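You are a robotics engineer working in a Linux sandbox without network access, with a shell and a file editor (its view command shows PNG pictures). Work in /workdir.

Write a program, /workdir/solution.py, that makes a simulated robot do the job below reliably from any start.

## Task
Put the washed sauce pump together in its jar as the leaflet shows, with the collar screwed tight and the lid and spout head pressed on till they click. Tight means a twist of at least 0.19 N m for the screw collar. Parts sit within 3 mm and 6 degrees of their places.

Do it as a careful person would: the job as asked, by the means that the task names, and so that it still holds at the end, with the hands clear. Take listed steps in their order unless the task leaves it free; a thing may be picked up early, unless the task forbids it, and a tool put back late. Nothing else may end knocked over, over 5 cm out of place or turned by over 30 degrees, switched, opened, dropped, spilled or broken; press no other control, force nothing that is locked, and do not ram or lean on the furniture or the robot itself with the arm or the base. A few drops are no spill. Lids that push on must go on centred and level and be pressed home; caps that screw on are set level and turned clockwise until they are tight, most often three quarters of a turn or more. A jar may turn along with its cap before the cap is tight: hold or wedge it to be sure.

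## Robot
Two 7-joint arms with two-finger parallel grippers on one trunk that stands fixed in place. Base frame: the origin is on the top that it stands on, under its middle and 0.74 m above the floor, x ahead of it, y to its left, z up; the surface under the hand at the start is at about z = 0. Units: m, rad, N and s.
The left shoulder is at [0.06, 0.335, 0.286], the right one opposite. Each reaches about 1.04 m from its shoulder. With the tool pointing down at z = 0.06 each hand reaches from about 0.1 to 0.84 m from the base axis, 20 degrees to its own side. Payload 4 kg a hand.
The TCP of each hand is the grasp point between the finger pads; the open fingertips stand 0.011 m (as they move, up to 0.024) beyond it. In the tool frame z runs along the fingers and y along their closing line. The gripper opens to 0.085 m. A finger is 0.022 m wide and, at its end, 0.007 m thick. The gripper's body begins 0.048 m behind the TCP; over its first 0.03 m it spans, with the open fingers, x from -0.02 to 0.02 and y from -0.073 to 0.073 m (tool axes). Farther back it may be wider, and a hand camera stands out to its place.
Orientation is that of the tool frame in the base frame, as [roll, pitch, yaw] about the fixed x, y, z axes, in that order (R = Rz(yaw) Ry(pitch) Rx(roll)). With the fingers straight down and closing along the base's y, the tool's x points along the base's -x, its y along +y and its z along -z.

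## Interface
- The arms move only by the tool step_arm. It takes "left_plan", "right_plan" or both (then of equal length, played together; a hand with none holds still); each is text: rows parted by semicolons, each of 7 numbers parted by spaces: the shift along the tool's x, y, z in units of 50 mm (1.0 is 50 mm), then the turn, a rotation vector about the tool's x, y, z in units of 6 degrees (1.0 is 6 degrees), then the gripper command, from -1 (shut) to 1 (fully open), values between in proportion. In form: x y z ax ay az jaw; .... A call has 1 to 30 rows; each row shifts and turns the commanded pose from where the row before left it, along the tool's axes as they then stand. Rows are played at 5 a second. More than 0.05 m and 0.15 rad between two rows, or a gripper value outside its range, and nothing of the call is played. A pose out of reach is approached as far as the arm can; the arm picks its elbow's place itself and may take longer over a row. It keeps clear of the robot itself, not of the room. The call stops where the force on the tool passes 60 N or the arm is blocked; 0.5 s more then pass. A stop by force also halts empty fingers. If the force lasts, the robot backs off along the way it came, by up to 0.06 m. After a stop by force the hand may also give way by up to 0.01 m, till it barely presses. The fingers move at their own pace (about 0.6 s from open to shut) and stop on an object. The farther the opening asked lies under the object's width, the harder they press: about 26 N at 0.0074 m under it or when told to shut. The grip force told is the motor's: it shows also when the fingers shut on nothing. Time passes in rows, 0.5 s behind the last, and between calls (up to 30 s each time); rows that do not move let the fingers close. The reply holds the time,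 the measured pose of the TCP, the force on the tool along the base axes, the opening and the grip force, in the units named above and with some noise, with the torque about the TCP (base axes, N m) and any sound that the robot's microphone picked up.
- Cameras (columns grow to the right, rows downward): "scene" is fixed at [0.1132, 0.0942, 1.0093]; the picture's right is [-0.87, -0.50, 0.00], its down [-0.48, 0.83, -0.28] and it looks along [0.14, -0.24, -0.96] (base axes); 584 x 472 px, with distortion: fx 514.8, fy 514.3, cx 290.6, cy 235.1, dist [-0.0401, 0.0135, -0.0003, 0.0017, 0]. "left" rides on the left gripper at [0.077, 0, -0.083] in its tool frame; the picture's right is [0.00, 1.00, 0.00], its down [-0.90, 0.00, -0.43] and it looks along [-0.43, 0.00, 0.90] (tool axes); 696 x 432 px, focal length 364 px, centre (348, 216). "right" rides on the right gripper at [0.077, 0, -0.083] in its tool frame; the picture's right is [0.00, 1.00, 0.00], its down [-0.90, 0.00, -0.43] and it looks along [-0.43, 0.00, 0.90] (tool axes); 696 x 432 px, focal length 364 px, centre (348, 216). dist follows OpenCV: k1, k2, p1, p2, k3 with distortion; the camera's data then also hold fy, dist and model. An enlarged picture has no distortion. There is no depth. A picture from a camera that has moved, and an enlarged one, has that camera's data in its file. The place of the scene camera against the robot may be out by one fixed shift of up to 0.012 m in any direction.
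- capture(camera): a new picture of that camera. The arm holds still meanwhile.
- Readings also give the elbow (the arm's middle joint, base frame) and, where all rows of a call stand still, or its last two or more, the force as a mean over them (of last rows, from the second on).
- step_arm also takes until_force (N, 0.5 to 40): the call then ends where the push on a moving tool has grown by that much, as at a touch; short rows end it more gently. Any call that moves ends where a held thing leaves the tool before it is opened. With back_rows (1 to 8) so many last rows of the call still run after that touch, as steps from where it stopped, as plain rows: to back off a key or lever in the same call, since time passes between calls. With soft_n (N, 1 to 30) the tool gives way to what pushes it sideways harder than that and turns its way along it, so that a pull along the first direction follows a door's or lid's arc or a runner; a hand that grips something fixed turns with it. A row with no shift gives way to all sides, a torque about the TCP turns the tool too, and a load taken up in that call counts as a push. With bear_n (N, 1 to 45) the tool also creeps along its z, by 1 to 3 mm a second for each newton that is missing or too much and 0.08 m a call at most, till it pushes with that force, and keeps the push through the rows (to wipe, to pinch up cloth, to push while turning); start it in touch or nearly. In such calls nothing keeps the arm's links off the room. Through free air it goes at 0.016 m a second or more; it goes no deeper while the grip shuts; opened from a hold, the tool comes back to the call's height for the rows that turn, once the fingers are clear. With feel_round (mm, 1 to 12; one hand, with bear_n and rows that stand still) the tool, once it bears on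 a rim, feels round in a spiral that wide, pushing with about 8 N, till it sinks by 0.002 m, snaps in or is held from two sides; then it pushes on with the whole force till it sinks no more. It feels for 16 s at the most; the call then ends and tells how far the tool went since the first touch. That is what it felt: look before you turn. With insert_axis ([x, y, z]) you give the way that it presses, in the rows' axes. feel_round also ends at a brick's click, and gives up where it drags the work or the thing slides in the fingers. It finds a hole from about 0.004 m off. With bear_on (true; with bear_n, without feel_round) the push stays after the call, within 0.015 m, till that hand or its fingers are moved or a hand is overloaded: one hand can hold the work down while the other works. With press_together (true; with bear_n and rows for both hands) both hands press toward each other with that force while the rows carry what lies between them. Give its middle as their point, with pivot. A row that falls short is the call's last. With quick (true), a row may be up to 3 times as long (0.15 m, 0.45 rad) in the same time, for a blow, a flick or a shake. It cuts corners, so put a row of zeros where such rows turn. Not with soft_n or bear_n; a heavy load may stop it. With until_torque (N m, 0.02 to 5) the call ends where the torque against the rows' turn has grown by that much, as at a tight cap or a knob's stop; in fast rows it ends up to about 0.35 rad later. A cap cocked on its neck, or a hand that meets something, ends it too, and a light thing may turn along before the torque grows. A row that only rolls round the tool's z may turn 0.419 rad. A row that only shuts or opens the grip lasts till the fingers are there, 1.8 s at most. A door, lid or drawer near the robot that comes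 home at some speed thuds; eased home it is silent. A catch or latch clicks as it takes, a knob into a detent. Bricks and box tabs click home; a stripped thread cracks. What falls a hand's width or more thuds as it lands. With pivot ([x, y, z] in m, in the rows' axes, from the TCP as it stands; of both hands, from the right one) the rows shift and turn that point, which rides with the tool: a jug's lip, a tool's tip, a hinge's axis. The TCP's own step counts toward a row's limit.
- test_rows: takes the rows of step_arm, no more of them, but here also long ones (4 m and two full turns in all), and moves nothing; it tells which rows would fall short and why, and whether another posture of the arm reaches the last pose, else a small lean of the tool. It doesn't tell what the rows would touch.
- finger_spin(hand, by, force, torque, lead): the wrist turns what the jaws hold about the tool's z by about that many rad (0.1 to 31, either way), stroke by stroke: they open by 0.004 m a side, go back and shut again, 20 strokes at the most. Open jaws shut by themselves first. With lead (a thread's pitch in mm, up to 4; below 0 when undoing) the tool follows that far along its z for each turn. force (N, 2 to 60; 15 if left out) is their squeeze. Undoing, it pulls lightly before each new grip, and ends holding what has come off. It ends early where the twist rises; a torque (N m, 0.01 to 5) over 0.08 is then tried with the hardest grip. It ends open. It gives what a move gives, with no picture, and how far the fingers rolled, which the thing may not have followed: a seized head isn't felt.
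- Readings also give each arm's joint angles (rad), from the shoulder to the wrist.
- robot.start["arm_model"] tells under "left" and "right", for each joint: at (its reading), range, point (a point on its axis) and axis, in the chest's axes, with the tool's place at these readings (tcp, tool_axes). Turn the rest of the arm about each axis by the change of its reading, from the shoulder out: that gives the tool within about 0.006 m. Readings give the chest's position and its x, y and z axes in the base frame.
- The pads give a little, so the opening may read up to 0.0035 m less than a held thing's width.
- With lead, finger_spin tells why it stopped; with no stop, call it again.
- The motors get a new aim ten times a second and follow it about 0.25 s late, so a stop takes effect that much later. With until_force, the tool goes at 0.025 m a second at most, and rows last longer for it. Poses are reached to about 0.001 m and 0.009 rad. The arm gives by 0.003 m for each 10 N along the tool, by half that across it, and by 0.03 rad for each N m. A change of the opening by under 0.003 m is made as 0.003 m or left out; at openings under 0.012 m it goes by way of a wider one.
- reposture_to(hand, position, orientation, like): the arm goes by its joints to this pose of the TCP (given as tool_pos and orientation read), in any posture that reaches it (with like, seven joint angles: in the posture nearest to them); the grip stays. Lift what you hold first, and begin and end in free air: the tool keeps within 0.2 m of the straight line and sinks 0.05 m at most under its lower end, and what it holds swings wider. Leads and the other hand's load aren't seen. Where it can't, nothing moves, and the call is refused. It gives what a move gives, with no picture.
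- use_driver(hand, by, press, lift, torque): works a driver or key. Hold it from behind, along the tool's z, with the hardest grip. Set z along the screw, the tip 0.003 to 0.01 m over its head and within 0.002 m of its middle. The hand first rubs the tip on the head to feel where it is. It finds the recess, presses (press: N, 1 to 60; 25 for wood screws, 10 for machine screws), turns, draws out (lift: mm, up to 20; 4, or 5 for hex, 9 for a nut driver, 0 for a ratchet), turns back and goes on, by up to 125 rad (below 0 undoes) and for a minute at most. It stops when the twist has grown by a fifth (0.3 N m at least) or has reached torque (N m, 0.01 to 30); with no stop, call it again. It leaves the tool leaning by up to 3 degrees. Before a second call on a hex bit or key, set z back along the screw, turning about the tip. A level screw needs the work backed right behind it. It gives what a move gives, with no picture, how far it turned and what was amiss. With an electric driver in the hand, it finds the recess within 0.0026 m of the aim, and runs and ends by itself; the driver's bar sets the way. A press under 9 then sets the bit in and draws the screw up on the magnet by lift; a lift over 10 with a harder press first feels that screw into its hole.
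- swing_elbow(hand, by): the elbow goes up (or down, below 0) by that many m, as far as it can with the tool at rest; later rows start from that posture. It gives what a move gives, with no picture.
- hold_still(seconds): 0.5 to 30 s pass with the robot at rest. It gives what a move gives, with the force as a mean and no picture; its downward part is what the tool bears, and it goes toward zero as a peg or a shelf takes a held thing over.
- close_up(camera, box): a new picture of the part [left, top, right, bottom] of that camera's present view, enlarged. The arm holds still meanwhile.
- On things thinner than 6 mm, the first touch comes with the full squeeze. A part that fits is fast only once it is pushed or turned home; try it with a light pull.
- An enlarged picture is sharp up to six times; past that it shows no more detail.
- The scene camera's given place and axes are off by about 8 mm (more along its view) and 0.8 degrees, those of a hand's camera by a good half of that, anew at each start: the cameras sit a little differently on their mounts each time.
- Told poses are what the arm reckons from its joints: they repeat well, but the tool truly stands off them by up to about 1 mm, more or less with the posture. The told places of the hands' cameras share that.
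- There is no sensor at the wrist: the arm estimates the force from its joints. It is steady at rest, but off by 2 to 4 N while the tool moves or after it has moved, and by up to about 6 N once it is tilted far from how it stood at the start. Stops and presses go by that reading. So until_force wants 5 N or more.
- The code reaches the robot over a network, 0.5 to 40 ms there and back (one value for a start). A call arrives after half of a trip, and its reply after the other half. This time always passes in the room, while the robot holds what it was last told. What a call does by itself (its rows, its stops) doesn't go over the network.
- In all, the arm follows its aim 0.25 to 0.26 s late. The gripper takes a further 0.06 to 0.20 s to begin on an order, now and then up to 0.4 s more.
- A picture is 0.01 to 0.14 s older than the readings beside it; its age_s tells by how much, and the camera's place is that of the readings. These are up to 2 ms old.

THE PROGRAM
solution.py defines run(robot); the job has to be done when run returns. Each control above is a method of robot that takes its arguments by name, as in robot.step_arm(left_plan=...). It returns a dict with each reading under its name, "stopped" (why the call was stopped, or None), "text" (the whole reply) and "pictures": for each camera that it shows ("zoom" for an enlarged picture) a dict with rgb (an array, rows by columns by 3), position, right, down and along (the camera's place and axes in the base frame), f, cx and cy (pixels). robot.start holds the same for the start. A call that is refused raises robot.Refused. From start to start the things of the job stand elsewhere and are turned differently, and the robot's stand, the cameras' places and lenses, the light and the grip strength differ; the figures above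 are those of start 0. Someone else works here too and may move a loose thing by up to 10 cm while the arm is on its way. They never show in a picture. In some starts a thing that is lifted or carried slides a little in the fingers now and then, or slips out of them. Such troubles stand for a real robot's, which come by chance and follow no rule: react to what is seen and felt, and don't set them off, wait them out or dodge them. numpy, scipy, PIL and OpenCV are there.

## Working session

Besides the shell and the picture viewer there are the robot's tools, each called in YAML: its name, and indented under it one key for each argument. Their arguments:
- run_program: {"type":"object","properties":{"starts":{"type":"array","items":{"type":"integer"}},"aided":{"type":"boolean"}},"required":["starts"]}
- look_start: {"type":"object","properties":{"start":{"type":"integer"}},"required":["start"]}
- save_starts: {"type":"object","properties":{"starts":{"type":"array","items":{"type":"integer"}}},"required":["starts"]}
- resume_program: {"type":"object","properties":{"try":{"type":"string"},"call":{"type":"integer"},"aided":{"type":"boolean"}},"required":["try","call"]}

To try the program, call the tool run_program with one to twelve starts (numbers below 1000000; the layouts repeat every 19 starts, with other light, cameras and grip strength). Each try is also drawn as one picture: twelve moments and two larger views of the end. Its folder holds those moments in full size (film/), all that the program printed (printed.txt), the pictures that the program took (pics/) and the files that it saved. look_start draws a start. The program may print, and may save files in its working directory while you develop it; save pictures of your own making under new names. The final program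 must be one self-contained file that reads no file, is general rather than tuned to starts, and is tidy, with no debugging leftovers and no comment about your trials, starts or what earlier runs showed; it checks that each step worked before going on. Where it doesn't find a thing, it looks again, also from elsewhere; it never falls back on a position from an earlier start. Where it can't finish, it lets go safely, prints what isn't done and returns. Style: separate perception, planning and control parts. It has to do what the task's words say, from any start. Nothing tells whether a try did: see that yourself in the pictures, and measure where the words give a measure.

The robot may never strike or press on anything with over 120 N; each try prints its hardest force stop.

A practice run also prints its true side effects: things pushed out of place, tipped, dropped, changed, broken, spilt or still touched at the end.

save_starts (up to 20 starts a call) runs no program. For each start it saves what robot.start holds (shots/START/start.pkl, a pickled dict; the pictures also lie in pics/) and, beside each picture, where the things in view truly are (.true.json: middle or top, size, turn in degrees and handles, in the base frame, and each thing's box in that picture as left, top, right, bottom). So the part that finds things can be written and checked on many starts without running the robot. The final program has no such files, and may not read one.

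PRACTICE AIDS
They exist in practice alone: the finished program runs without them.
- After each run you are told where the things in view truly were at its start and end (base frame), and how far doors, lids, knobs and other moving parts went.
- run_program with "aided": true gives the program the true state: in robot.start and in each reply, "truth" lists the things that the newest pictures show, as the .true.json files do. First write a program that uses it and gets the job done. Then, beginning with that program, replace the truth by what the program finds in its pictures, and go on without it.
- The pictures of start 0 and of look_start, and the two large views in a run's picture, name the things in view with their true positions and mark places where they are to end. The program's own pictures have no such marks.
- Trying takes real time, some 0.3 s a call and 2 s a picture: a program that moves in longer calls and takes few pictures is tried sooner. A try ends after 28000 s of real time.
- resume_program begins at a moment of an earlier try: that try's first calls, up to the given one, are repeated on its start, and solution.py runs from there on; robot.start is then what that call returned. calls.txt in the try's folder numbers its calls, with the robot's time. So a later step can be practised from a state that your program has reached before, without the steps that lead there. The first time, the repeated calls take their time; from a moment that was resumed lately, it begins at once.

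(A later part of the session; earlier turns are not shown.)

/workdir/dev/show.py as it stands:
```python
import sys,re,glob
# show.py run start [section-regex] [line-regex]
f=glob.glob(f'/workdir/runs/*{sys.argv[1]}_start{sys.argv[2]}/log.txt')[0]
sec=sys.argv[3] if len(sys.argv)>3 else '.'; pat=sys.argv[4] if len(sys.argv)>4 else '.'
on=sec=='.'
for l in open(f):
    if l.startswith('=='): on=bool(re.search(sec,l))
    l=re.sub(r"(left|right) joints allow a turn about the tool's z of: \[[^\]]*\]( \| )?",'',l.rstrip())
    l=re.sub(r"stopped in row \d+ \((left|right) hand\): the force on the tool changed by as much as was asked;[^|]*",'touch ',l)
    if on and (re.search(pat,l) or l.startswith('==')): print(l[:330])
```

```bash
cd /workdir && python3 dev/show.py 029 55 ball | cut -c1-220 | head -60; echo ------; python3 dev/show.py 029 52 collar | cut -c1-220 | head -120
```

```text
== ball real 405 cpu 75
  211 step l t439.6 p 362.4 127.4 320.2 F 0.4 -1.0 -0.2 Tz 0.010 w 61.7 g 0  ball:232 195 9 y-68 t0
  212 repo l t441.2 p 232.8 193.3 320.1 F 0.3 -1.5 -0.3 Tz -0.070 w 61.7 g 0  ball:232 195 9 y-68 t0
  213 hold l t442.3 p 233.2 193.0 320.1 F 0.4 -1.5 -0.4 Tz -0.070 w 61.7 g 0  ball:232 195 9 y-68 t0
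  215 repo l t446.5 p 149.6 144.7 319.7 F 0.0 0.7 -1.0 Tz 0.120 w 61.7 g 0  ball:232 195 9 y-68 t0
  216 hold l t447.6 p 149.7 144.8 319.7 F -0.2 0.5 -0.8 Tz 0.120 w 61.7 g 0  ball:232 195 9 y-68 t0
   F fit_loose ball pic 217 sup 0.81 d 0.2 2.0 -0.1 err 0.6 -0.3 -0.2 tilt 0.0/0 cpu 0.3
   F rate spout 0.61 cpu 0.2
   F rate bush - cpu 0.0
   F rate ring - cpu 0.0
   F rate collar - cpu 0.0
   F rate rest 0.53 cpu 0.2
   F rate spring - cpu 0.0
   F rate plunger 0.41 cpu 0.1
   F plan_insertion ball right pitch 0.00/0.00 cost 0.73 open 0.038 to [0.3628 0.1273 0.1605] cpu 0.0
  219 repo l t458.2 p 329.9 439.9 380.0 F 0.3 -0.7 -1.0 Tz -0.050 w 61.7 g 0  ball:232 195 9 y-68 t0
  220 step r t460.3 p 330.1 -439.8 379.7 F -0.6 -0.2 -0.1 Tz -0.240 w 37.7 g 0  ball:232 195 9 y-68 t0
  221 repo r t465.1 p 232.2 194.6 319.9 F -0.5 0.3 -0.8 Tz -0.230 w 37.7 g 0  ball:232 195 9 y-68 t0
  222 step r t466.5 p 232.9 194.7 200.0 F -1.4 0.4 0.0 Tz -0.300 w 37.7 g 0  ball:232 195 9 y-68 t0
  223 step r t472.1 p 232.4 195.0 77.9 F -0.6 0.1 -0.4 Tz -0.090 w 37.7 g 0 {'until_force': 10} ball:232 195 9 y-68 t0
  224 hold r t473.1 p 232.4 195.0 78.0 F -0.5 0.1 -0.3 Tz -0.090 w 37.7 g 0  ball:232 195 9 y-68 t0
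   F fit_resting ball pic 225 sup 0.67 d -0.6 0.2 -0.2 err -0.0 -0.1 -0.4 tilt 0.0/0 cpu 0.1
  226 step r t476.1 p 229.1 196.2 32.6 F -5.0 1.1 -2.0 Tz -0.160 w 37.7 g 0 {'until_force': 10} ball:232 195 9 y-68 t0 STOP touch
!! ball: the hand met something on its way down
  227 step r t478.6 p 233.0 193.5 322.1 F -1.7 0.2 -1.2 Tz -0.100 w 37.7 g 0  ball:232 195 9 y-68 t0
  228 repo r t483.4 p 329.6 -440.3 380.3 F -1.8 -0.8 -1.2 Tz -0.170 w 37.7 g 0  ball:232 195 9 y-68 t0
  229 repo l t487.5 p 361.8 126.9 320.0 F 0.1 0.1 0.3 Tz 0.020 w 61.7 g 0  ball:232 195 9 y-68 t0
  230 hold l t488.5 p 361.8 126.9 319.7 F 0.1 0.1 0.5 Tz 0.010 w 61.7 g 0  ball:232 195 9 y-68 t0
   F fit_resting lid pic 231 sup 0.83 d -0.0 0.1 -0.8 err -0.3 0.4 -0.8 tilt 0.1/0 dyaw -0.0 cpu 0.5
  232 repo l t490.7 p 231.7 195.6 319.7 F 1.6 -0.4 -0.8 Tz 0.000 w 61.7 g 0  ball:232 195 9 y-68 t0
  233 hold l t491.7 p 232.2 195.3 319.7 F 1.5 -0.6 -1.1 Tz 0.010 w 61.7 g 0  ball:232 195 9 y-68 t0
  235 repo l t496.0 p 148.5 147.1 320.0 F -0.1 0.5 -1.0 Tz 0.020 w 61.7 g 0  ball:232 195 9 y-68 t0
  236 hold l t497.0 p 148.6 147.2 320.0 F 0.1 0.4 -0.8 Tz 0.020 w 61.7 g 0  ball:232 195 9 y-68 t0
   F fit_loose ball pic 237 sup 0.79 d 0.6 0.1 -0.1 err 0.6 -0.0 -0.1 tilt 0.0/0 cpu 0.3
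   F rate spout 0.59 cpu 0.2
   F rate bush - cpu 0.0
   F rate ring - cpu 0.0
   F rate collar - cpu 0.0
   F rate rest 0.53 cpu 0.2
   F rate spring - cpu 0.0
   F rate plunger 0.41 cpu 0.1
   F plan_insertion ball left pitch 0.35/0.35 cost 1.54 open 0.038 to [0.3666 0.1232 0.1628] cpu 0.1
  239 step l t502.4 p 148.6 147.2 320.0 F -0.1 0.4 -1.0 Tz 0.010 w 37.7 g 0  ball:232 195 9 y-68 t0
  240 repo l t504.1 p 230.1 190.1 320.4 F -0.2 -1.6 -0.3 Tz 0.040 w 37.7 g 0  ball:232 195 9 y-68 t0
  241 step l t505.5 p 229.4 190.1 199.1 F 0.5 -0.1 0.2 Tz 0.090 w 37.7 g 0  ball:232 195 9 y-68 t0
  242 step l t511.0 p 229.5 190.0 77.7 F -0.9 -0.3 0.4 Tz 0.010 w 37.7 g 0 {'until_force': 10} ball:232 195 9 y-68 t0
  243 hold l t512.0 p 229.6 189.8 77.9 F -0.7 -0.3 0.3 Tz 0.010 w 37.7 g 0  ball:232 195 9 y-68 t0
   F fit_resting ball pic 244 sup 0.82 d -0.1 -0.2 -0.6 err 0.4 -0.2 -0.7 tilt 0.0/0 cpu 0.1
  245 step l t514.9 p 229.0 188.8 26.8 F -1.1 0.3 0.2 Tz 0.130 w 37.7 g 0 {'until_force': 10} ball:232 195 9 y-68 t0
  246 hold l t515.9 p 229.2 189.3 27.2 F -0.8 0.2 0.4 Tz 0.110 w 37.7 g 0  ball:232 195 9 y-68 t0
   F fit_resting ball pic 247 sup 0.70 d 0.1 0.3 -0.4 err 0.5 0.1 -1.1 tilt 0.0/0 cpu 0.1
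  248 step l t516.7 p 229.2 189.3 27.2 F -0.9 0.1 0.4 Tz 0.120 w 37.7 g 0  ball:232 195 9 y-68 t0
  249 step l t518.6 p 229.2 189.3 27.1 F -0.9 0.1 0.2 Tz 0.110 w 18.0 g 34  ball:232 195 9 y-68 t1
  250 hold l t519.6 p 229.2 189.3 27.1 F -0.8 0.1 0.3 Tz 0.110 w 18.0 g 34  ball:232 195 9 y-68 t1
  251 step l t524.2 p 317.3 147.3 212.1 F -0.7 0.1 -0.1 Tz -0.060 w 18.0 g 34  ball:315 153 194 y-21 t1
  252 step l t525.5 p 366.7 122.7 212.3 F -0.9 -0.4 -0.5 Tz 0.000 w 18.0 g 34  ball:362 127 194 y5 t1
  253 hold l t526.5 p 366.2 122.6 212.5 F -0.4 -0.6 -0.6 Tz -0.010 w 18.0 g 33  ball:362 127 194 y5 t1
   F fit_resting barrel pic 254 sup 0.89 d 0.5 -0.6 0.0 err 0.2 -0.2 0.0 tilt 0.0/0 cpu 0.2
  255 step l t528.1 p 367.5 122.1 176.4 F 0.1 -0.3 0.5 Tz 0.030 w 18.0 g 34  ball:363 127 158 y5 t1
  256 step l t529.5 p 367.1 121.8 165.9 F 0.1 -0.2 -0.8 Tz 0.020 w 18.0 g 34 {'until_force': 8} ball:363 126 148 y5 t1
------
== collar real 567 cpu 109
  382 step r t730.9 p 373.1 5.9 320.1 F 1.8 -1.6 -1.8 Tz 0.020 w 18.2 g 0  collar:444 402 18 y87 t0
  383 repo r t734.8 p 330.0 -440.3 379.9 F 1.4 0.2 -1.5 Tz 0.210 w 18.2 g 0  collar:444 402 18 y87 t0
  384 repo l t736.5 p 444.1 403.2 319.9 F -0.5 -0.7 -0.5 Tz 0.090 w 31.7 g 0  collar:444 402 18 y87 t0
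  385 hold l t737.6 p 443.7 403.3 320.1 F -0.5 -0.5 -0.2 Tz 0.100 w 31.7 g 0  collar:444 402 18 y87 t0
  387 repo l t743.2 p 489.8 323.6 320.2 F -0.3 1.0 -0.1 Tz 0.060 w 31.7 g 0  collar:444 402 18 y87 t0
  388 hold l t744.2 p 489.8 323.6 320.3 F -0.3 0.9 -0.2 Tz 0.080 w 31.7 g 0  collar:444 402 18 y87 t0
   F fit_loose collar pic 389 sup 0.72 d -0.7 -0.4 0.1 err -0.9 0.2 0.1 tilt 0.0/0 cpu 1.8
   F rate spout - cpu 0.0
   F rate ring - cpu 0.0
   F rate rest - cpu 0.0
   F plan_insertion collar left pitch 0.00/0.00 cost 0.01 open 0.076 to [0.3734 0.0063 0.214 ] cpu 0.2
  391 step l t748.7 p 489.8 323.6 320.3 F -0.1 1.0 -0.2 Tz 0.090 w 76.2 g 0  collar:444 402 18 y87 t0
  392 repo l t752.0 p 443.1 402.8 320.1 F -1.0 -1.1 -1.4 Tz 0.080 w 76.2 g 0  collar:444 402 18 y87 t0
  393 step l t753.3 p 443.0 402.4 199.8 F -1.2 -1.0 0.0 Tz 0.150 w 76.5 g 0  collar:444 402 18 y87 t0
  394 step l t758.2 p 442.9 402.3 90.1 F -0.5 -0.4 -1.3 Tz 0.140 w 76.2 g 0 {'until_force': 10} collar:444 402 18 y87 t0
  395 hold l t759.3 p 442.9 402.3 90.2 F -0.6 -0.4 -1.3 Tz 0.120 w 76.2 g 0  collar:444 402 18 y87 t0
   F fit_resting collar pic 396 sup 0.73 d 0.1 -0.2 0.7 err -0.8 0.0 0.7 tilt 0.1/0 cpu 0.1
  397 step l t762.1 p 443.1 402.0 40.7 F -1.4 -1.1 -0.3 Tz 0.150 w 76.2 g 0 {'until_force': 10} collar:444 402 18 y87 t0
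  398 hold l t763.1 p 443.2 402.0 41.0 F -1.4 -1.1 -0.2 Tz 0.180 w 76.2 g 0  collar:444 402 18 y87 t0
   F fit_resting collar pic 399 sup 0.76 d -0.0 -0.3 0.3 err -0.8 -0.3 1.0 tilt 0.1/0 cpu 0.1
  400 step l t764.0 p 443.1 402.0 40.9 F -1.5 -1.3 -0.4 Tz 0.160 w 76.2 g 0  collar:444 402 18 y87 t0
  401 step l t765.9 p 443.1 402.1 41.0 F -1.5 -1.0 -0.3 Tz 0.180 w 57.9 g 33  collar:444 402 18 y86 t0
  402 hold l t766.9 p 443.1 402.1 41.0 F -1.6 -1.2 -0.1 Tz 0.160 w 57.9 g 32  collar:444 402 18 y86 t0
  403 step l t773.5 p 409.0 210.7 285.2 F -1.6 0.4 -0.8 Tz 0.120 w 57.9 g 33  collar:409 211 263 y58 t0
  404 step l t776.8 p 373.0 6.6 284.7 F -1.1 0.3 -1.0 Tz -0.020 w 57.9 g 32  collar:373 6 262 y26 t0
  405 hold l t777.8 p 373.1 7.0 284.9 F -1.0 0.2 -1.0 Tz 0.000 w 57.9 g 33  collar:373 7 262 y27 t0
   F fit_held collar pic 406 sup 0.71 d 0.2 0.2 0.3 err 0.1 -0.1 1.0 tilt 0.1/0 cpu 0.2
   F fit_resting lid pic 407 sup 0.80 d -0.5 0.1 0.4 err -0.2 0.4 0.4 tilt 0.1/0 dyaw 0.4 cpu 0.4
  408 step l t779.7 p 372.9 7.1 249.6 F -1.4 -0.4 -0.7 Tz 0.120 w 57.9 g 33  collar:373 7 227 y27 t0
  409 step l t785.6 p 373.1 6.7 171.6 F -1.0 0.1 -0.5 Tz 0.160 w 57.9 g 32 {'until_force': 8} collar:373 6 149 y27 t0
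  410 hold l t786.6 p 373.1 6.7 171.9 F -1.0 0.0 -0.6 Tz 0.140 w 57.9 g 33  collar:373 6 149 y27 t0
  411 step l t787.4 p 372.2 6.3 169.4 F -1.2 -0.1 -0.4 Tz 0.100 w 57.9 g 32  collar:372 6 147 y27 t0
  412 hold l t788.4 p 372.2 6.4 169.6 F -1.2 0.0 -0.3 Tz 0.090 w 57.9 g 33  collar:372 6 147 y27 t0
  413 step l t789.1 p 373.0 6.9 169.6 F -1.5 -0.1 -0.2 Tz 0.120 w 57.9 g 33  collar:373 6 147 y27 t0
  414 step l t790.4 p 372.8 6.7 163.8 F -1.1 -0.6 0.3 Tz 0.080 w 57.9 g 33 {'until_force': 8} collar:373 6 141 y27 t0 STOP touch
  415 step l t792.1 p 372.9 6.7 163.8 F -1.0 -0.6 -0.1 Tz 0.070 w 76.8 g 0  collar:373 6 141 y27 t0
  416 step l t793.4 p 372.6 6.7 210.0 F -0.2 0.5 -1.6 Tz -0.020 w 76.8 g 0  collar:373 6 141 y27 t0
  417 step l t794.7 p 373.4 6.9 320.0 F 0.2 0.1 -1.3 Tz 0.120 w 76.8 g 0  collar:373 6 141 y27 t0
  418 repo l t796.5 p 372.9 6.4 320.0 F -1.4 -1.2 -1.7 Tz 0.080 w 76.8 g 0  collar:373 6 141 y27 t0
  419 step l t797.6 p 373.4 6.4 254.0 F -1.4 -0.3 -0.4 Tz 0.010 w 76.8 g 0  collar:373 6 141 y27 t0
  420 hold l t798.7 p 373.3 6.3 254.5 F -1.2 -0.4 -0.6 Tz 0.030 w 76.8 g 0  collar:373 6 141 y27 t0
   F fit_threaded collar pic 421 sup 0.39 d 1.1 -0.8 12.4 err 0.9 -0.4 3.4 tilt 0.1/0 cpu 0.1
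  422 step l t800.1 p 372.6 6.7 320.3 F 0.4 -0.4 -0.7 Tz 0.050 w 76.8 g 0  collar:373 6 141 y27 t0
  423 repo l t803.1 p 372.8 6.2 319.7 F -1.4 -0.1 -1.0 Tz -0.020 w 76.8 g 0  collar:373 6 141 y27 t0
  424 hold l t804.1 p 372.9 6.3 319.7 F -1.3 0.0 -1.1 Tz -0.030 w 76.8 g 0  collar:373 6 141 y27 t0
   F fit_resting lid pic 425 sup 0.86 d -0.2 0.2 0.4 err -0.3 0.6 0.4 tilt 0.1/0 dyaw 0.4 cpu 0.4
  426 repo l t811.3 p 372.4 6.6 319.9 F -0.9 -0.4 -0.9 Tz -0.030 w 76.8 g 0  collar:373 6 141 y27 t0
  427 step l t812.4 p 372.1 6.3 254.0 F -0.5 0.0 -0.5 Tz 0.090 w 76.8 g 0  collar:373 6 141 y27 t0
  428 hold l t813.4 p 372.2 6.3 254.6 F -0.5 -0.1 -0.7 Tz 0.110 w 76.8 g 0  collar:373 6 141 y27 t0
   F fit_threaded collar pic 429 sup 0.37 d 0.0 -1.0 12.6 err -0.3 -0.4 3.6 tilt 0.2/0 cpu 0.1
  430 step l t814.7 p 372.4 7.2 320.5 F -1.2 -0.8 -1.6 Tz 0.010 w 76.8 g 0  collar:373 6 141 y27 t0
  431 repo l t815.4 p 373.3 7.6 320.4 F -1.3 -1.0 -1.7 Tz 0.040 w 76.8 g 0  collar:373 6 141 y27 t0
  432 hold l t816.4 p 373.2 7.5 320.3 F -1.3 -1.1 -1.6 Tz 0.060 w 76.8 g 0  collar:373 6 141 y27 t0
  434 repo l t823.8 p 453.4 53.2 319.8 F -0.7 -0.9 -0.7 Tz -0.010 w 76.8 g 0  collar:373 6 141 y27 t0
  435 hold l t824.8 p 453.3 53.1 320.0 F -0.6 -0.7 -0.6 Tz -0.020 w 76.8 g 0  collar:373 6 141 y27 t0
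   F fit_loose collar pic 436 sup 0.00 d -16.6 -16.6 -0.0 err -17.1 -15.9 -123.0 tilt 0.0/0 cpu 1.8
   F scan collar views 1 0.15 err -195.3 78.3 -113.0 tilt 89.9/0 ; 0.14 err -208.6 79.3 -123.0 tilt 180.0/0 cpu 2.0
   F scan collar views 1 0.32 err 2.5 11.3 -7.0 tilt 90.3/0 cpu 0.7
  438 repo l t830.8 p 373.3 20.8 320.2 F 0.1 0.3 -0.4 Tz 0.040 w 76.8 g 0  collar:373 6 141 y27 t0
  439 hold l t831.9 p 373.3 20.8 320.0 F 0.0 0.4 -0.3 Tz 0.020 w 76.8 g 0  collar:373 6 141 y27 t0
  441 repo l t836.6 p 373.3 -37.0 319.9 F -0.5 0.0 -0.8 Tz 0.010 w 76.8 g 0  collar:373 6 141 y27 t0
  442 hold l t837.6 p 373.4 -36.9 319.9 F -0.4 0.1 -0.7 Tz 0.030 w 76.8 g 0  collar:373 6 141 y27 t0
   F fit_loose collar pic 443 sup 0.64 d -2.6 -10.7 7.6 err -0.1 0.6 0.6 tilt 0.1/0 cpu 2.0
   F rate spout 0.60 cpu 0.2
   F rate ring - cpu 0.0
   F rate rest - cpu 0.0
   F plan_insertion collar left pitch 0.00/0.00 cost 0.00 open 0.076 to [0.3726 0.0066 0.2141] cpu 0.0
  445 step l t842.4 p 373.4 -36.9 319.9 F -0.3 0.1 -0.8 Tz 0.050 w 76.8 g 0  collar:373 6 141 y27 t0
  446 repo l t844.9 p 373.1 6.6 319.9 F -0.4 -0.2 -0.7 Tz 0.080 w 76.8 g 0  collar:373 6 141 y27 t0
  447 step l t846.1 p 372.1 6.8 213.4 F -0.6 -0.6 -0.8 Tz 0.020 w 76.8 g 0  collar:373 6 141 y27 t0
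  448 hold l t847.2 p 372.1 6.7 213.8 F -0.5 -0.7 -0.8 Tz 0.040 w 76.8 g 0  collar:373 6 141 y27 t0
   F fit_resting collar pic 449 sup 0.61 d -0.3 -0.0 0.2 err -0.3 0.6 0.8 tilt 0.1/0 cpu 0.2
  450 step l t848.0 p 372.6 6.6 200.2 F -0.4 -0.6 -0.2 Tz 0.070 w 76.8 g 0  collar:373 6 141 y27 t0
  451 step l t850.1 p 372.9 6.5 163.4 F -1.0 0.1 0.2 Tz 0.240 w 76.8 g 0 {'until_force': 10} collar:373 6 141 y27 t0
  452 hold l t851.2 p 372.9 6.5 163.7 F -1.2 0.2 0.2 Tz 0.260 w 76.8 g 0  collar:373 6 141 y27 t0
   F fit_resting collar pic 453 sup 0.75 d 0.5 -0.1 -0.0 err 0.1 0.4 0.8 tilt 0.1/0 cpu 0.1
  454 step l t852.0 p 372.9 6.5 163.6 F -1.0 0.1 0.2 Tz 0.250 w 76.8 g 0  collar:373 6 141 y27 t0
  455 step l t854.0 p 373.0 6.6 163.8 F -1.0 0.0 0.1 Tz 0.250 w 57.9 g 32  collar:373 6 141 y27 t0
  456 hold l t855.0 p 373.0 6.6 163.8 F -1.1 -0.1 0.1 Tz 0.260 w 57.9 g 33  collar:373 6 141 y27 t0
      ** moved jar [0.373, 0.006, 0.05] -106.0 0 -> [0.371, 0.008, 0.05] -106.0 0
      ** moved ball [0.373, 0.007, 0.029] 98.0 5 -> [0.371, 0.008, 0.029] 98.0 5
      ** moved spring [0.373, 0.007, 0.069] -15.0 0 -> [0.371, 0.008, 0.069] -17.0 0
      ** moved plunger [0.373, 0.005, 0.146] 27.0 0 -> [0.37, 0.009, 0.146] 21.0 0
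      ** moved bush [0.373, 0.006, 0.137] 148.0 0 -> [0.371, 0.008, 0.137] 146.0 0
      ** moved lid [0.373, 0.006, 0.109] -106.0 0 -> [0.371, 0.008, 0.109] -106.0 0
  457 step l t857.5 p 372.8 7.0 284.1 F -0.6 0.0 -1.6 Tz 0.030 w 57.9 g 32  collar:373 6 261 y26 t1
  458 hold l t858.5 p 372.7 7.0 284.2 F -0.5 -0.2 -1.5 Tz 0.020 w 57.9 g 33  collar:373 6 261 y26 t1
      ** moved barrel [0.373, 0.006, 0.075] -19.0 0 -> [0.371, 0.008, 0.075] -19.0 0
   F fit_held collar pic 459 sup 0.67 d 0.1 -0.1 -0.2 err -0.1 0.7 1.0 tilt 1.3/1 cpu 0.2
   F fit_resting lid pic 460 sup 0.79 d -2.1 2.4 0.5 err -0.4 1.0 0.5 tilt 0.1/0 dyaw 0.2 cpu 0.4
  461 step l t860.5 p 370.4 9.3 249.8 F -1.1 -0.5 -1.0 Tz 0.020 w 57.9 g 33  collar:371 9 227 y26 t0
  462 step l t866.4 p 371.8 8.7 171.4 F -0.3 0.7 0.4 Tz 0.050 w 57.9 g 33 {'until_force': 8} collar:372 8 149 y26 t0
  463 hold l t867.4 p 371.9 8.6 171.6 F -0.3 0.8 0.4 Tz 0.070 w 57.9 g 33  collar:372 8 149 y26 t0
  464 step l t868.1 p 369.8 8.9 170.2 F -0.5 0.3 0.3 Tz 0.060 w 57.9 g 33  collar:370 9 147 y26 t0
  465 hold l t869.1 p 370.1 8.8 170.4 F -0.4 0.2 0.3 Tz 0.050 w 57.9 g 33  collar:370 9 148 y26 t0
  466 step l t869.8 p 371.2 9.5 170.2 F -0.9 0.0 0.1 Tz 0.080 w 57.9 g 33  collar:371 9 147 y26 t1
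  467 step l t870.9 p 370.8 8.7 164.3 F -3.2 0.7 6.5 Tz -0.060 w 57.9 g 33 {'until_force': 8} collar:371 8 141 y26 t0
  468 step l t873.1 p 370.8 8.7 164.3 F -0.7 0.3 0.4 Tz -0.060 w 76.8 g 0  collar:371 8 141 y26 t0
  469 step l t874.4 p 371.1 9.1 212.0 F -1.8 -0.2 -0.2 Tz -0.140 w 76.8 g 0  collar:371 8 141 y26 t0
  470 step l t875.7 p 370.8 9.3 321.2 F -0.8 -0.4 -1.7 Tz 0.000 w 76.8 g 0  collar:371 8 141 y26 t0
  471 repo l t876.5 p 370.7 9.0 320.3 F -1.1 -0.1 -1.0 Tz 0.150 w 76.8 g 0  collar:371 8 141 y26 t0
  472 step l t877.6 p 370.3 9.1 253.4 F -1.2 -1.7 -0.9 Tz 0.230 w 76.8 g 0  collar:371 8 141 y26 t0
  473 hold l t878.6 p 370.0 9.2 254.1 F -1.3 -1.6 -1.0 Tz 0.210 w 76.8 g 0  collar:371 8 141 y26 t0
   F fit_threaded collar pic 474 sup 0.63 d -0.0 -0.2 9.8 err -0.5 0.8 0.8 tilt 0.1/0 cpu 0.1
  475 step l t880.5 p 370.0 9.2 254.0 F -1.2 -1.7 -1.0 Tz 0.210 w 73.0 g 0  collar:371 8 141 y26 t0
  476 step l t881.6 p 370.0 8.9 320.4 F -0.6 -0.5 -0.5 Tz 0.010 w 73.0 g 0  collar:371 8 141 y26 t0
  477 repo l t882.3 p 370.1 8.7 319.9 F -0.6 -0.5 -0.3 Tz 0.020 w 73.0 g 0  collar:371 8 141 y26 t0
  478 step l t883.6 p 370.7 8.9 200.2 F -0.7 -0.4 0.0 Tz 0.070 w 73.0 g 0  collar:371 8 141 y26 t0
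  479 step l t885.7 p 370.4 8.6 164.2 F -0.9 0.1 -0.3 Tz 0.060 w 73.0 g 0 {'until_force': 10} collar:371 8 141 y26 t0
  480 hold l t886.7 p 370.5 8.6 164.6 F -0.8 0.2 -0.2 Tz 0.070 w 73.0 g 0  collar:371 8 141 y26 t0
  481 step l t887.4 p 370.4 8.5 163.3 F -0.7 0.2 -0.5 Tz 0.150 w 73.0 g 0  collar:371 8 141 y26 t0
  482 hold l t888.5 p 370.4 8.4 163.4 F -0.7 0.5 -0.5 Tz 0.150 w 73.0 g 0  collar:371 8 141 y26 t0
  483 step l t889.2 p 371.1 9.4 164.6 F -1.3 -0.7 -0.4 Tz 0.040 w 73.0 g 0  collar:371 8 141 y26 t0
  484 fing l t952.2 p 370.7 8.9 156.9 F -1.7 0.1 -0.7 Tz 0.050 w 71.7 g 0 ELBOW y 0.30 j 0.14 0.79 -1.14 1.71 0.78 1.17 2.96 {'by': 20, 'force': 20, 'torque': 0.25, 'lead': 3.0} collar:371 8 134 y175 t0  fingers rolled: 
  485 fing l t977.5 p 370.8 8.4 157.0 F -1.6 -1.0 -0.5 Tz 0.050 w 71.7 g 0 {'by': 20, 'force': 20, 'torque': 0.25, 'lead': 3.0} collar:371 8 132 y32 t0 STOP the twist at the wrist rose to the torque asked for fingers rol
  486 step l t979.8 p 370.7 8.4 157.4 F -0.6 -0.7 -1.0 Tz 0.130 w 71.7 g 0  collar:371 8 132 y32 t0
  487 step l t981.8 p 370.5 8.6 157.5 F -0.8 -1.0 -1.0 Tz 0.070 w 57.6 g 33  collar:371 8 132 y32 t0
  488 step l t983.0 p 370.5 8.6 157.5 F -1.0 -1.1 -0.7 Tz 0.460 w 57.6 g 33  collar:371 8 132 y31 t0
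  489 step l t984.4 p 370.5 8.6 157.5 F -1.0 -0.4 -0.9 Tz 0.420 w 57.6 g 33  collar:371 8 132 y30 t0
```

```bash
cd /workdir && cat src/30_edges.py src/35_finding.py
```

```text
# ======================================================================================
# Perception: fitting the shapes to the edges and colours of a picture
# ======================================================================================

EDGE_LEVEL = 4.0        # an edge this many times as strong as the picture's grain counts half
SLACK = 1.5 * MM        # how far views from two postures of an arm may disagree
COLOURS = dict(         # least and greatest tint, measured from that of the table
    grey=((-0.8, -0.12), (-0.15, 0.12)), plain=((-0.8, -0.12), (0.3, 0.12)),
    blue=((-9, -9), (-0.7, 9)), yellow=((0, 0.15), (9, 9)), red=((0, -9), (9, -0.15)))


def sample(image, pixels):
    return cv2.remap(image, np.asarray(pixels, np.float32), None, cv2.INTER_LINEAR)


class Picture:
    """A picture and the maps that are drawn from it, which are blank where it is not shown.

    The maps are large, so only the latest few of all pictures are kept.
    """

    def __init__(self, rgb, table_tint, shown=True):
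        self.rgb, self.table_tint, self.shown = np.ascontiguousarray(rgb), table_tint, shown

    def tint(self):
        """Red against blue and green against both, whatever the brightness, measured from the table's tint."""
        red, green, blue = cv2.split(np.log(cv2.GaussianBlur(self.rgb.astype(np.float32), (0, 0), 1.0) + 8))
        return cv2.merge([red - blue, green - (red + blue) / 2]) - np.float32(self.table_tint)

    @lru_cache(8)
    def gradients(self):
        """The products xx, xy and yy of the gradient, as multiples of the picture's grain."""
        image = cv2.GaussianBlur(np.log(self.rgb.astype(np.float32) + 25), (0, 0), 0.9)
        gx, gy = (cv2.Scharr(image, cv2.CV_32F, *order, scale=1 / 32) for order in ((1, 0), (0, 1)))
        xx, xy, yy = (sum(cv2.split(product)) for product in (gx * gx, gx * gy, gy * gy))
        scale = np.float32(self.shown / np.clip(np.median((xx + yy)[::3, ::3]), 0.003 ** 2, 0.012 ** 2))
        return cv2.merge([xx * scale, xy * scale, yy * scale])

    @lru_cache(14)
    def directions(self, blur):
        """The edges' directions, as doubled angles, spread over blur pixels."""
        xx, xy, yy = cv2.split(self.gradients())
        total = xx + yy + EDGE_LEVEL ** 2
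        return cv2.GaussianBlur(cv2.merge([(xx - yy) / total, 2 * xy / total]), (0, 0), blur)

    @lru_cache(16)
    def coloured(self, colour):
        """1 where the picture has this colour and -1 where it has another."""
        return np.where(cv2.inRange(self.tint(), *COLOURS[colour]), 1, -1).astype(np.float32) * self.shown


class View:
    """A picture with the pose of its camera. Screens are the (shape, pose) that may stand in the way."""

    def __init__(self, shot, pose, table_tint=0.0):
        self.picture, self.pose, self.screens = Picture(shot["rgb"], table_tint), pose, []
        self.focal = float(shot["f"])
        self.centre = np.array([shot["cx"], shot["cy"]]) - 0.5
        self.size = np.array(self.picture.rgb.shape[1::-1])

    @property
    def eye(self):
        return self.pose[:3, 3]

    def behind(self, screens):
        """The same view with these screens."""
        view = copy(self)
        view.screens = list(screens)
        return view

    def corrected(self, correction):
        """The same view from a camera that sits a little differently on its mount."""
        view = copy(self)
        view.pose = self.pose @ correction
        return view

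    def cleared(self, height):
        """The same view with no edges or colours left where its screens hide a level top."""
        columns, rows = np.meshgrid(*(np.arange(2, size, 4) for size in self.size))
        hidden = self.hidden(self.on_plane(np.column_stack([columns.ravel(), rows.ravel()]), height + MM))
        hidden = cv2.dilate(hidden.reshape(rows.shape).astype(np.uint8), np.ones((3, 3), np.uint8))
        view = self.behind([])
        view.picture = Picture(self.picture.rgb, self.picture.table_tint,
                               cv2.resize(hidden, self.size, interpolation=cv2.INTER_NEAREST) == 0)
        return view

    def pixels(self, local):
        return local[..., :2] / np.maximum(local[..., 2:], 1e-3) * self.focal + self.centre

    def project(self, points):
        return self.pixels(transform(inverse(self.pose), points))

    def project_shifted(self, points, shifts):
        """The pixels of the points, one row for each shift."""
        local = transform(inverse(self.pose), points).astype(np.float32)
        moves = (shifts @ self.pose[:3, :3]).astype(np.float32)
        scale = self.focal / np.maximum(local[:, 2] + moves[:, 2:], 1e-3)
        return cv2.merge([(local[:, i] + moves[:, i, None]) * scale + float(self.centre[i]) for i in (0, 1)])

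    def on_plane(self, pixels, height):
        """Where the rays through these pixels meet a level plane."""
        slopes = (pixels - self.centre) / self.focal
        rays = np.column_stack([slopes, np.ones(len(slopes))]) @ self.pose[:3, :3].T
        return self.eye + rays * (height - self.eye[2]) / np.minimum(rays[:, 2:], -1e-3)

    def pixel_size(self, point):
        return np.linalg.norm(point - self.eye) / self.focal

    def covers(self, points):
        pixels = self.project(points)
        return np.all((pixels > 3) & (pixels < self.size - 4), axis=-1)

    def hidden(self, points):
        return hidden_from(self.eye, points, self.screens)

    def shows(self, points):
        return self.covers(points) & ~self.hidden(points)


def visible_edges(shape, pose, view, spacing):
    """The shape's edges that nothing hides: points in its own frame and normals in the picture."""
    points, tangents = shape.edges(transform(inverse(pose), view.eye), spacing)
    seen = ~view.hidden(transform(pose, points))
    points, tangents = points[seen], tangents[seen]
    along = unit(view.project(transform(pose, points + 1e-4 * tangents)) - view.project(transform(pose, points)))
    return points, along[:, ::-1] * [1, -1]


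@dataclass
class Matches:
    """Edge points of a shape and the edges of a picture that lie next to them."""
    view: View
    points: np.ndarray
    normals: np.ndarray
    pixels: np.ndarray
    weights: np.ndarray

    def misses(self, camera_from_shape):
        """How far each point is from its edge, in m at the point."""
        local = transform(camera_from_shape, self.points)
        return ((self.view.pixels(local) - self.pixels) * self.normals).sum(axis=1) * local[:, 2] / self.view.focal

    def residuals(self, camera_from_shape, scale):
        """Misses whose squares grow slowly beyond the scale, so that stray edges count for little."""
        misses = self.misses(camera_from_shape)
        weights = self.weights * 40 / max(self.weights.sum(), 20)
        return np.sign(misses) * np.sqrt(weights * np.log1p((misses / scale) ** 2))


def match_edges(shape, pose, view, reach, spacing=1.2 * MM):
    """Looks across each visible edge point, reach metres either way, for the picture's nearest clear edge."""
    points, normals = visible_edges(shape, pose, view, spacing)
    covered = view.covers(transform(pose, points))
    points, normals = points[covered], normals[covered]
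    if len(points) == 0:
        return Matches(view, points, normals, normals, np.zeros(0))
    span = max(reach / view.pixel_size(transform(pose, points).mean(axis=0)), 1.5)
    offsets = np.arange(-np.ceil(span) - 1, np.ceil(span) + 2)
    start = view.project(transform(pose, points))
    xx, xy, yy = cv2.split(sample(view.picture.gradients(), start[:, None] + offsets[:, None] * normals[:, None]))
    nx, ny = normals[:, :1], normals[:, 1:]
    energy = np.maximum(xx * nx * nx + 2 * xy * nx * ny + yy * ny * ny, 0)
    strength = np.sqrt(energy)
    before, middle, after = strength[:, :-2], strength[:, 1:-1], strength[:, 2:]
    clear = (energy / (xx + yy + 1e-6)) ** 4 * energy / (energy + EDGE_LEVEL ** 2)
    merit = clear[:, 1:-1] * ((middle > before) & (middle >= after))
    rows = np.arange(len(points))
    best = np.argmax(merit * np.exp(-0.5 * (offsets[1:-1] / (0.7 * span)) ** 2), axis=1)
    b, m, a = before[rows, best], middle[rows, best], after[rows, best]
    offset = offsets[1:-1][best] + np.clip(0.5 * (a - b) / np.maximum(2 * m - a - b, 1e-6), -0.5, 0.5)
    return Matches(view, points, normals, start + offset[:, None] * normals, merit[rows, best])


@dataclass
class Fit:
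    """Where a thing was found, and the share of its visible edges that the picture bears out."""
    pose: np.ndarray
    support: float


def judge(thing, pose, views):
    """How well the views bear out that the thing is at the pose."""
    surface, merits, colours = transform(pose, thing.shape.surface), [], []
    for view in views:
        tolerance = max(0.4 * MM, thing.shape.radius / 100, 1.2 * view.pixel_size(thing.middle(pose)))
        found, shown = match_edges(thing.shape, pose, view, tolerance), surface[view.shows(surface)]
        if len(found.points) >= 15 and len(shown):
            merits.extend(found.weights * (np.abs(found.misses(inverse(view.pose) @ pose)) < tolerance))
            colours.extend(sample(view.picture.coloured(thing.colour), view.project(shown[:, None])) > 0)
    return Fit(pose, float(np.mean(merits) * min(2 * np.mean(colours), 1)) if merits else 0.0)


def refine(thing, pose, views, frame, spread, reach):
    """Moves the thing onto edges within reach. Spread tells how free each shift and turn in the frame is."""
    def unpack(values):
        nudges = [make_pose((x, y, 0)) for x, y in SLACK * values[6:].reshape(-1, 2)]
        return displaced(pose, values[:6] * spread, frame), [views[0], *map(View.corrected, views[1:], nudges)]

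    def residuals(values):
        moved, nudged = unpack(values)
        return np.concatenate([found.residuals(inverse(view.pose) @ moved, scale / 2)
                               for view, found in zip(nudged, matches)] + [values])

    values = np.zeros(4 + 2 * len(views))
    for scale in np.geomspace(reach, max(reach / 8, 0.3 * MM), 4):
        moved, nudged = unpack(values)
        matches = [match_edges(thing.shape, moved, view, scale) for view in nudged]
        values = least_squares(residuals, values, max_nfev=8).x
    return judge(thing, *unpack(values))


def edge_scores(thing, pose, view, shifts, blur):
    """For each shifted copy of the pose, a rough score of its edges that forgives errors of blur metres."""
    points, normals = visible_edges(thing.shape, pose, view, max(2.5 * MM, blur))
    if len(points) < 8:
        return np.zeros(len(shifts))
    level = round(np.log(blur / view.pixel_size(thing.middle(pose))) / np.log(1.3))
    directions = view.picture.directions(1.3 ** max(level, 0))
    doubled = np.stack([normals[:, 0] ** 2 - normals[:, 1] ** 2, 2 * normals[:, 0] * normals[:, 1]], axis=1)
    found = (sample(directions, view.project_shifted(transform(pose, points), batch)).reshape(len(batch), -1)
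             for batch in np.array_split(shifts, len(shifts) // 800 + 1))
    return np.concatenate([rows @ doubled.ravel().astype(np.float32) for rows in found]) / len(points)


def search(thing, pose, views, shifts, blur):
    scores = np.mean([edge_scores(thing, pose, view, shifts, blur) for view in views], axis=0)
    return Fit(shifted(pose, shifts[np.argmax(scores)]), float(scores.max()))


def best_of(fits):
    return max(fits, key=lambda fit: fit.support)


def lattice(reach, step, directions=(AHEAD, LEFT)):
    """Shifts along the directions, as far as reach either way."""
    run = np.arange(-np.ceil(reach / step), np.ceil(reach / step) + 1) * step
    return np.array(list(product(run, repeat=len(directions)))) @ np.array(directions)


def turns_of(thing, pose, step, reach=np.pi):
    """The pose and its turns about the vertical that differ by step metres at the thing's rim."""
    period = 2 * np.pi if abs(pose[2, 2]) < 0.99 else thing.period
    rim = np.linalg.norm((transform(pose, thing.shape.surface) - thing.middle(pose))[:, :2], axis=1).max()
    reach = min(reach, period / 2)
    count = int(np.ceil(reach * rim / step))
    angles = np.linspace(-reach, reach, 2 * count + 1)[int(0 < period == 2 * reach):]
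    return [turned(pose, angle, thing.middle(pose)) for angle in angles]
def glance(thing, pose, views, shifts):
    """Like search, over several wide views, where it also counts that the thing stands out by its colour."""
    totals, counts = np.zeros((2, len(shifts)))
    for view in views:
        pixels = view.project_shifted(transform(pose, thing.shape.samples), shifts)
        coloured = view.picture.coloured(thing.colour)
        inside = sample(coloured, pixels)
        shares = (inside != 0).mean(axis=1)
        counts += shares
        likely = (inside > 0).mean(axis=1) > 0.1 + 0.25 * shares
        if likely.any():
            around = sample(coloured, 2 * pixels[likely] - pixels[likely].mean(axis=1)[:, None])
            totals[likely] += ((around < 0).mean(axis=1) - (inside[likely] < 0).mean(axis=1)) / 2 * shares[likely]
            totals[likely] += edge_scores(thing, pose, view, shifts[likely], 0.6 * thing.coarse_step)
    scores = totals / (counts + 0.5)
    return Fit(shifted(pose, shifts[np.argmax(scores)]), float(scores.max()))


def rate(thing, pose, views):
    """How well wide views, taken together, bear out that the thing is near the pose. None if they cannot tell."""
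    shares = np.array([view.shows(transform(pose, thing.shape.samples)).mean() for view in views])
    clearest = [i for i in np.argsort(-shares)[:3] if shares[i] > 0.4]
    if shares[clearest].sum() < 0.75:
        return None
    fits = [fit_resting(thing, pose, views[i], 8 * MM) for i in clearest]
    looks = [glance(thing, fit.pose, [views[i]], np.zeros((1, 3))).support for i, fit in zip(clearest, fits)]
    return Fit(best_of(fits).pose, float(np.mean([fit.support for fit in fits]) + np.mean(looks)) / 2)


def scan(thing, lies, views, region, height=0.0):
    """The places, the best first, where wide views show the thing in one of these lies on a level top."""
    tile, places, cleared = 0.12, [], [view.cleared(height) for view in views]
    shifts = lattice(tile / 2, thing.coarse_step)
    poses = [pose for lie in lies for pose in turns_of(thing, raised(lie, height), 2.5 * thing.coarse_step,
                                                     thing.swing)]
    for x, y in product(*(np.arange(low, high, tile) + tile / 2 for low, high in region)):
        points = thing.middle(poses[0]) + (x, y, 0) + shifts
        near = [view for view in cleared if view.covers(points).any()]
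        if any(sample(view.picture.coloured(thing.colour), view.project(points[None])).max() > 0 for view in near):
            places += [glance(thing, shifted(pose, (x, y, 0)), near, shifts) for pose in poses]
    return distinct(thing, filter(None, (rate(thing, fit.pose, views) for fit in distinct(thing, places)[:4])))


def distinct(thing, fits):
    """The fits, the best first, without those that lie right next to a better one."""
    kept = []
    for fit in sorted(fits, key=lambda fit: -fit.support):
        middle = thing.middle(fit.pose)
        if fit.support > 0 and all(np.linalg.norm(middle - thing.middle(other.pose)) > 0.01 for other in kept):
            kept.append(fit)
    return kept


def settle(thing, pose, views, reach):
    """Refines the pose of a thing that may slide, turn and roll, but that keeps its height and its tilt."""
    axis = pose[:3, 2]
    if abs(axis[2]) > 0.7:
        frame, spread = make_pose(thing.middle(pose)), (0.01, 0.01, 0.4 * MM, 0.003, 0.003, 0.5)
    else:
        frame = upright(*thing.middle(pose), np.arctan2(axis[1], axis[0]))
        spread = (0.01, 0.01, 0.4 * MM, 0.5 * (thing.period > 0), 0.005, 0.2)
    return refine(thing, pose, views, frame, spread, reach)


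def fit_resting(thing, guess, view, reach):
    """The best fit, within reach of the guess, of a thing that rests in the same way."""
    step = max(reach / 8, MM)
    swing = np.pi if thing.shape.radius < 0.04 else 1.5 * reach / thing.shape.radius
    rough = best_of(search(thing, pose, [view], lattice(reach, step), step)
                    for pose in turns_of(thing, guess, 3 * step, swing)).pose
    return best_of(settle(thing, pose, [view], 2 * step) for pose in (guess, rough))


def fit_loose(thing, guess, views, reach):
    """The best fit near the guess of a thing that may lie in any way, even on or against another one."""
    step = max(thing.shape.radius / 14, 2 * MM)
    foot = np.append(thing.middle(guess)[:2], thing.shape.heights(guess)[0])
    shifts = np.vstack([lattice(reach, step) + height * UP for height in np.arange(0, 0.021, step)])

    def best_in(lies):
        rough = [search(thing, shifted(pose, foot), views, shifts, step)
                 for lie in lies for pose in turns_of(thing, lie, 3 * step)]
        return best_of(refine(thing, fit.pose, views, make_pose(thing.middle(fit.pose)), 3 * [0.005] + 3 * [0.2],
                              2 * step) for fit in sorted(rough, key=lambda fit: -fit.support)[:8])

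    free = best_in(thing.lies)
    if thing.sure / 4 < free.support < thing.sure:
        free = best_of([free, best_in(thing.leanings)])
    grounded = best_of(settle(thing, thing.on_table(free.pose @ upright(0, 0, slide)), views, 3 * MM)
                       for slide in (0, -8 * MM, 8 * MM))
    return grounded if grounded.support > 0.9 * free.support else free


def fit_held(thing, guess, view, pads):
    """The best fit of a thing that may have slid down or swung between the pads, whose frame is given."""
    slides = np.outer(np.arange(-4, 21) * MM, -guess[:3, 2])
    swung = [displaced(guess, (0, 0, 0, 0, angle, 0), pads) for angle in np.linspace(-0.2, 0.2, 17)]
    rough = best_of(search(thing, pose, [view], slides, MM) for pose in swung).pose
    return best_of(refine(thing, pose, [view], pads, (0.7 * MM, 0.5 * MM, 5 * MM, 0.01, 0.05, 0.03), 2 * MM)
                   for pose in (guess, rough))


def fit_threaded(thing, guess, view, rise):
    """The best fit of a thing that stands on the upright axis of the guess, up to rise above it."""
    angles = np.linspace(-0.3, 0.3, 13) if thing.period else [0]
    poses = [raised(turned(guess, angle), height) for angle in angles for height in np.arange(0, rise, 2 * MM)]
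    rough = best_of(search(thing, pose, [view], lattice(MM, MM), MM) for pose in poses).pose
    spread = (0.5 * MM, 0.5 * MM, 5 * MM, 0.02, 0.02, 0.2)
    return refine(thing, rough, [view], make_pose(thing.top(rough)), spread, 2 * MM)


def covers_dark(barrel, view, radius, height):
    """Whether something bright hides this circle of the barrel's black valve seat, in a view down its bore."""
    def brightness(radius, height):
        circle = np.array([radius * heading(angle) + height * UP for angle in np.linspace(0, 2 * np.pi, 48)])
        return np.median(sample(view.picture.rgb, view.project(transform(barrel, circle))[None]))

    return brightness(radius, height) > 0.7 * brightness(0.013, 0.1)


def calibrate(thing, guess, views):
    """The correction of a camera's mount, and the pose of a thing on the table, that explain all its views."""
    spread = np.array([0.005, 0.005, 0.005, 0.008, 0.008, 0.008, 0.02, 0.02, 0.0005, 0.002, 0.002, 0.1])

    def unpack(values):
        steps = values * spread
        return make_pose(steps[:3], turn(steps[3:6])), displaced(guess, steps[6:], guess)

    def residuals(values):
        correction, pose = unpack(values)
        return np.concatenate([found.residuals(inverse(view.pose @ correction) @ pose, scale / 2)
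                               for view, found in zip(views, matches)] + [values])

    values, matches, shifts = np.zeros(12), [], lattice(0.024, 3 * MM, np.eye(3))
    for view in views:
        rough = best_of(search(thing, pose, [view], shifts, 2.5 * MM) for pose in turns_of(thing, guess, 5 * MM, 0.05))
        alone = refine(thing, rough.pose, [view], rough.pose, (0.02, 0.02, 0.02, 0.015, 0.015, 0.1), 4 * MM)
        matches.append(match_edges(thing.shape, alone.pose, view, MM))
    for scale, reach in zip(np.array([10, 3, 1.5, 0.8, 0.4]) * MM, np.array([3, 1.5, 0.8, 0.4, 0.4]) * MM):
        values = least_squares(residuals, values, max_nfev=10).x
        correction, pose = unpack(values)
        matches = [match_edges(thing.shape, pose, view.corrected(correction), reach) for view in views]
    return correction, Fit(pose, float(np.median([judge(thing, pose, [view.corrected(correction)]).support
                                                  for view in views])))


def face_label(jar, views):
    """The jar's pose, turned by quarters so that its -y wall is the one with the most print on it.

    Grazing views count for little, and a wall that none shows ranks between a blank and a printed one.
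    """
    across, up = np.meshgrid(np.arange(-36, 36, 0.5) * MM, np.arange(47, 60) * MM)
    wall = np.column_stack([across.ravel(), np.full(across.size, -0.0603), up.ravel()])

    def print_on(pose):
        points, amounts, weights = transform(pose, wall), [0.025], [1e-4]
        for view in views:
            squareness = unit(view.eye - points.mean(axis=0)) @ -pose[:3, 1]
            if squareness > 0.1 and view.shows(points).all():
                shades = np.log(sample(view.picture.rgb, view.project(points).reshape(*up.shape, 2))[..., 1] + 10.0)
                amounts.append(cv2.morphologyEx(shades, cv2.MORPH_BLACKHAT, np.ones((1, 13), np.uint8)).mean())
                weights.append(min(squareness, 0.3) ** 4)
        return np.average(amounts, weights=weights)

    return max((turned(jar, quarter * np.pi / 2) for quarter in range(4)), key=print_on)


class Camera:
    """The camera on one hand. Its pose follows from that of the tool, read at rest."""

    def __init__(self, robot, arm):
        self.robot, self.arm, self.calibrated = robot, arm, False
        picture = robot.start["pictures"][arm.side]
        axes = Rotation.from_matrix(np.column_stack([picture[axis] for axis in ("right", "down", "along")]))
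        self.mount = inverse(arm.pose) @ make_pose(picture["position"], axes.as_matrix())
        self.lens = View(picture, np.eye(4))

    def capture(self):
        self.arm.settle()
        return self.robot.capture(camera=self.arm.side)["pictures"][self.arm.side]

    @cached_property
    def table_tint(self):
        """How the table under the hand looks to this camera."""
        view = View(self.capture(), self.arm.pose @ self.mount)
        table = lattice(0.15, 0.01) + self.arm.pose[:3, 3] * (1, 1, 0)
        return np.median(sample(view.picture.tint(), view.project(table[None, view.covers(table)]))[0], axis=0)

    def look(self):
        return View(self.capture(), self.arm.pose @ self.mount, self.table_tint)

    def zoom(self, points, margin):
        """An enlarged view of the points, with margin metres to spare around them."""
        self.arm.settle()
        pose = self.arm.pose @ self.mount
        local = transform(inverse(pose), points)
        pixels, spare = self.lens.project(local), margin / self.lens.pixel_size(local.mean(axis=0))
        low, high = np.clip([pixels.min(axis=0) - spare, pixels.max(axis=0) + spare], 0, self.lens.size)
        size = self.lens.size * max(*(high - low) / self.lens.size, 1 / 6)
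        corner = np.clip((low + high - size) / 2, 0, self.lens.size - size)
        box = [int(value) for value in (*corner, *(corner + size))]
        return View(self.robot.close_up(camera=self.arm.side, box=box)["pictures"]["zoom"], pose, self.table_tint)
```

```bash
cd /workdir && export OMP_NUM_THREADS=1 && cat dev/pic.py && python3 dev/pic.py 1 3 029:52:421:o 029:52:429:o 029:52:474:o
```

```text
exec(open('/workdir/dev/lib.py').read())
# pic.py scale cols run:start:pic[:o] ...   (o = overlay)
scale,cols=float(sys.argv[1]),int(sys.argv[2]); ims=[]; cache={}
for a in sys.argv[3:]:
    run,start,pic,*o=a.split(':'); recs=cache.setdefault((run,start),None) or records(run,start); cache[(run,start)]=recs
    r=[r for r in recs if r['pic']==int(pic)][-1]
    im=draw(view_of(r),[(THINGS[r['name']].shape,r['fit'][0])] if o else [],max(scale,1),spacing=2e-3)
    if scale<1: im=cv2.resize(im,None,fx=scale,fy=scale,interpolation=cv2.INTER_AREA)
    cv2.putText(im,f"{start}:{pic} {r['kind']} {r['name']} {r['fit'][1] if r['fit'] else 0:.2f}",(3,14),0,0.45,(0,255,255),1); ims.append(im)
cv2.imwrite('v/ov.png',tile(ims,cols))
```

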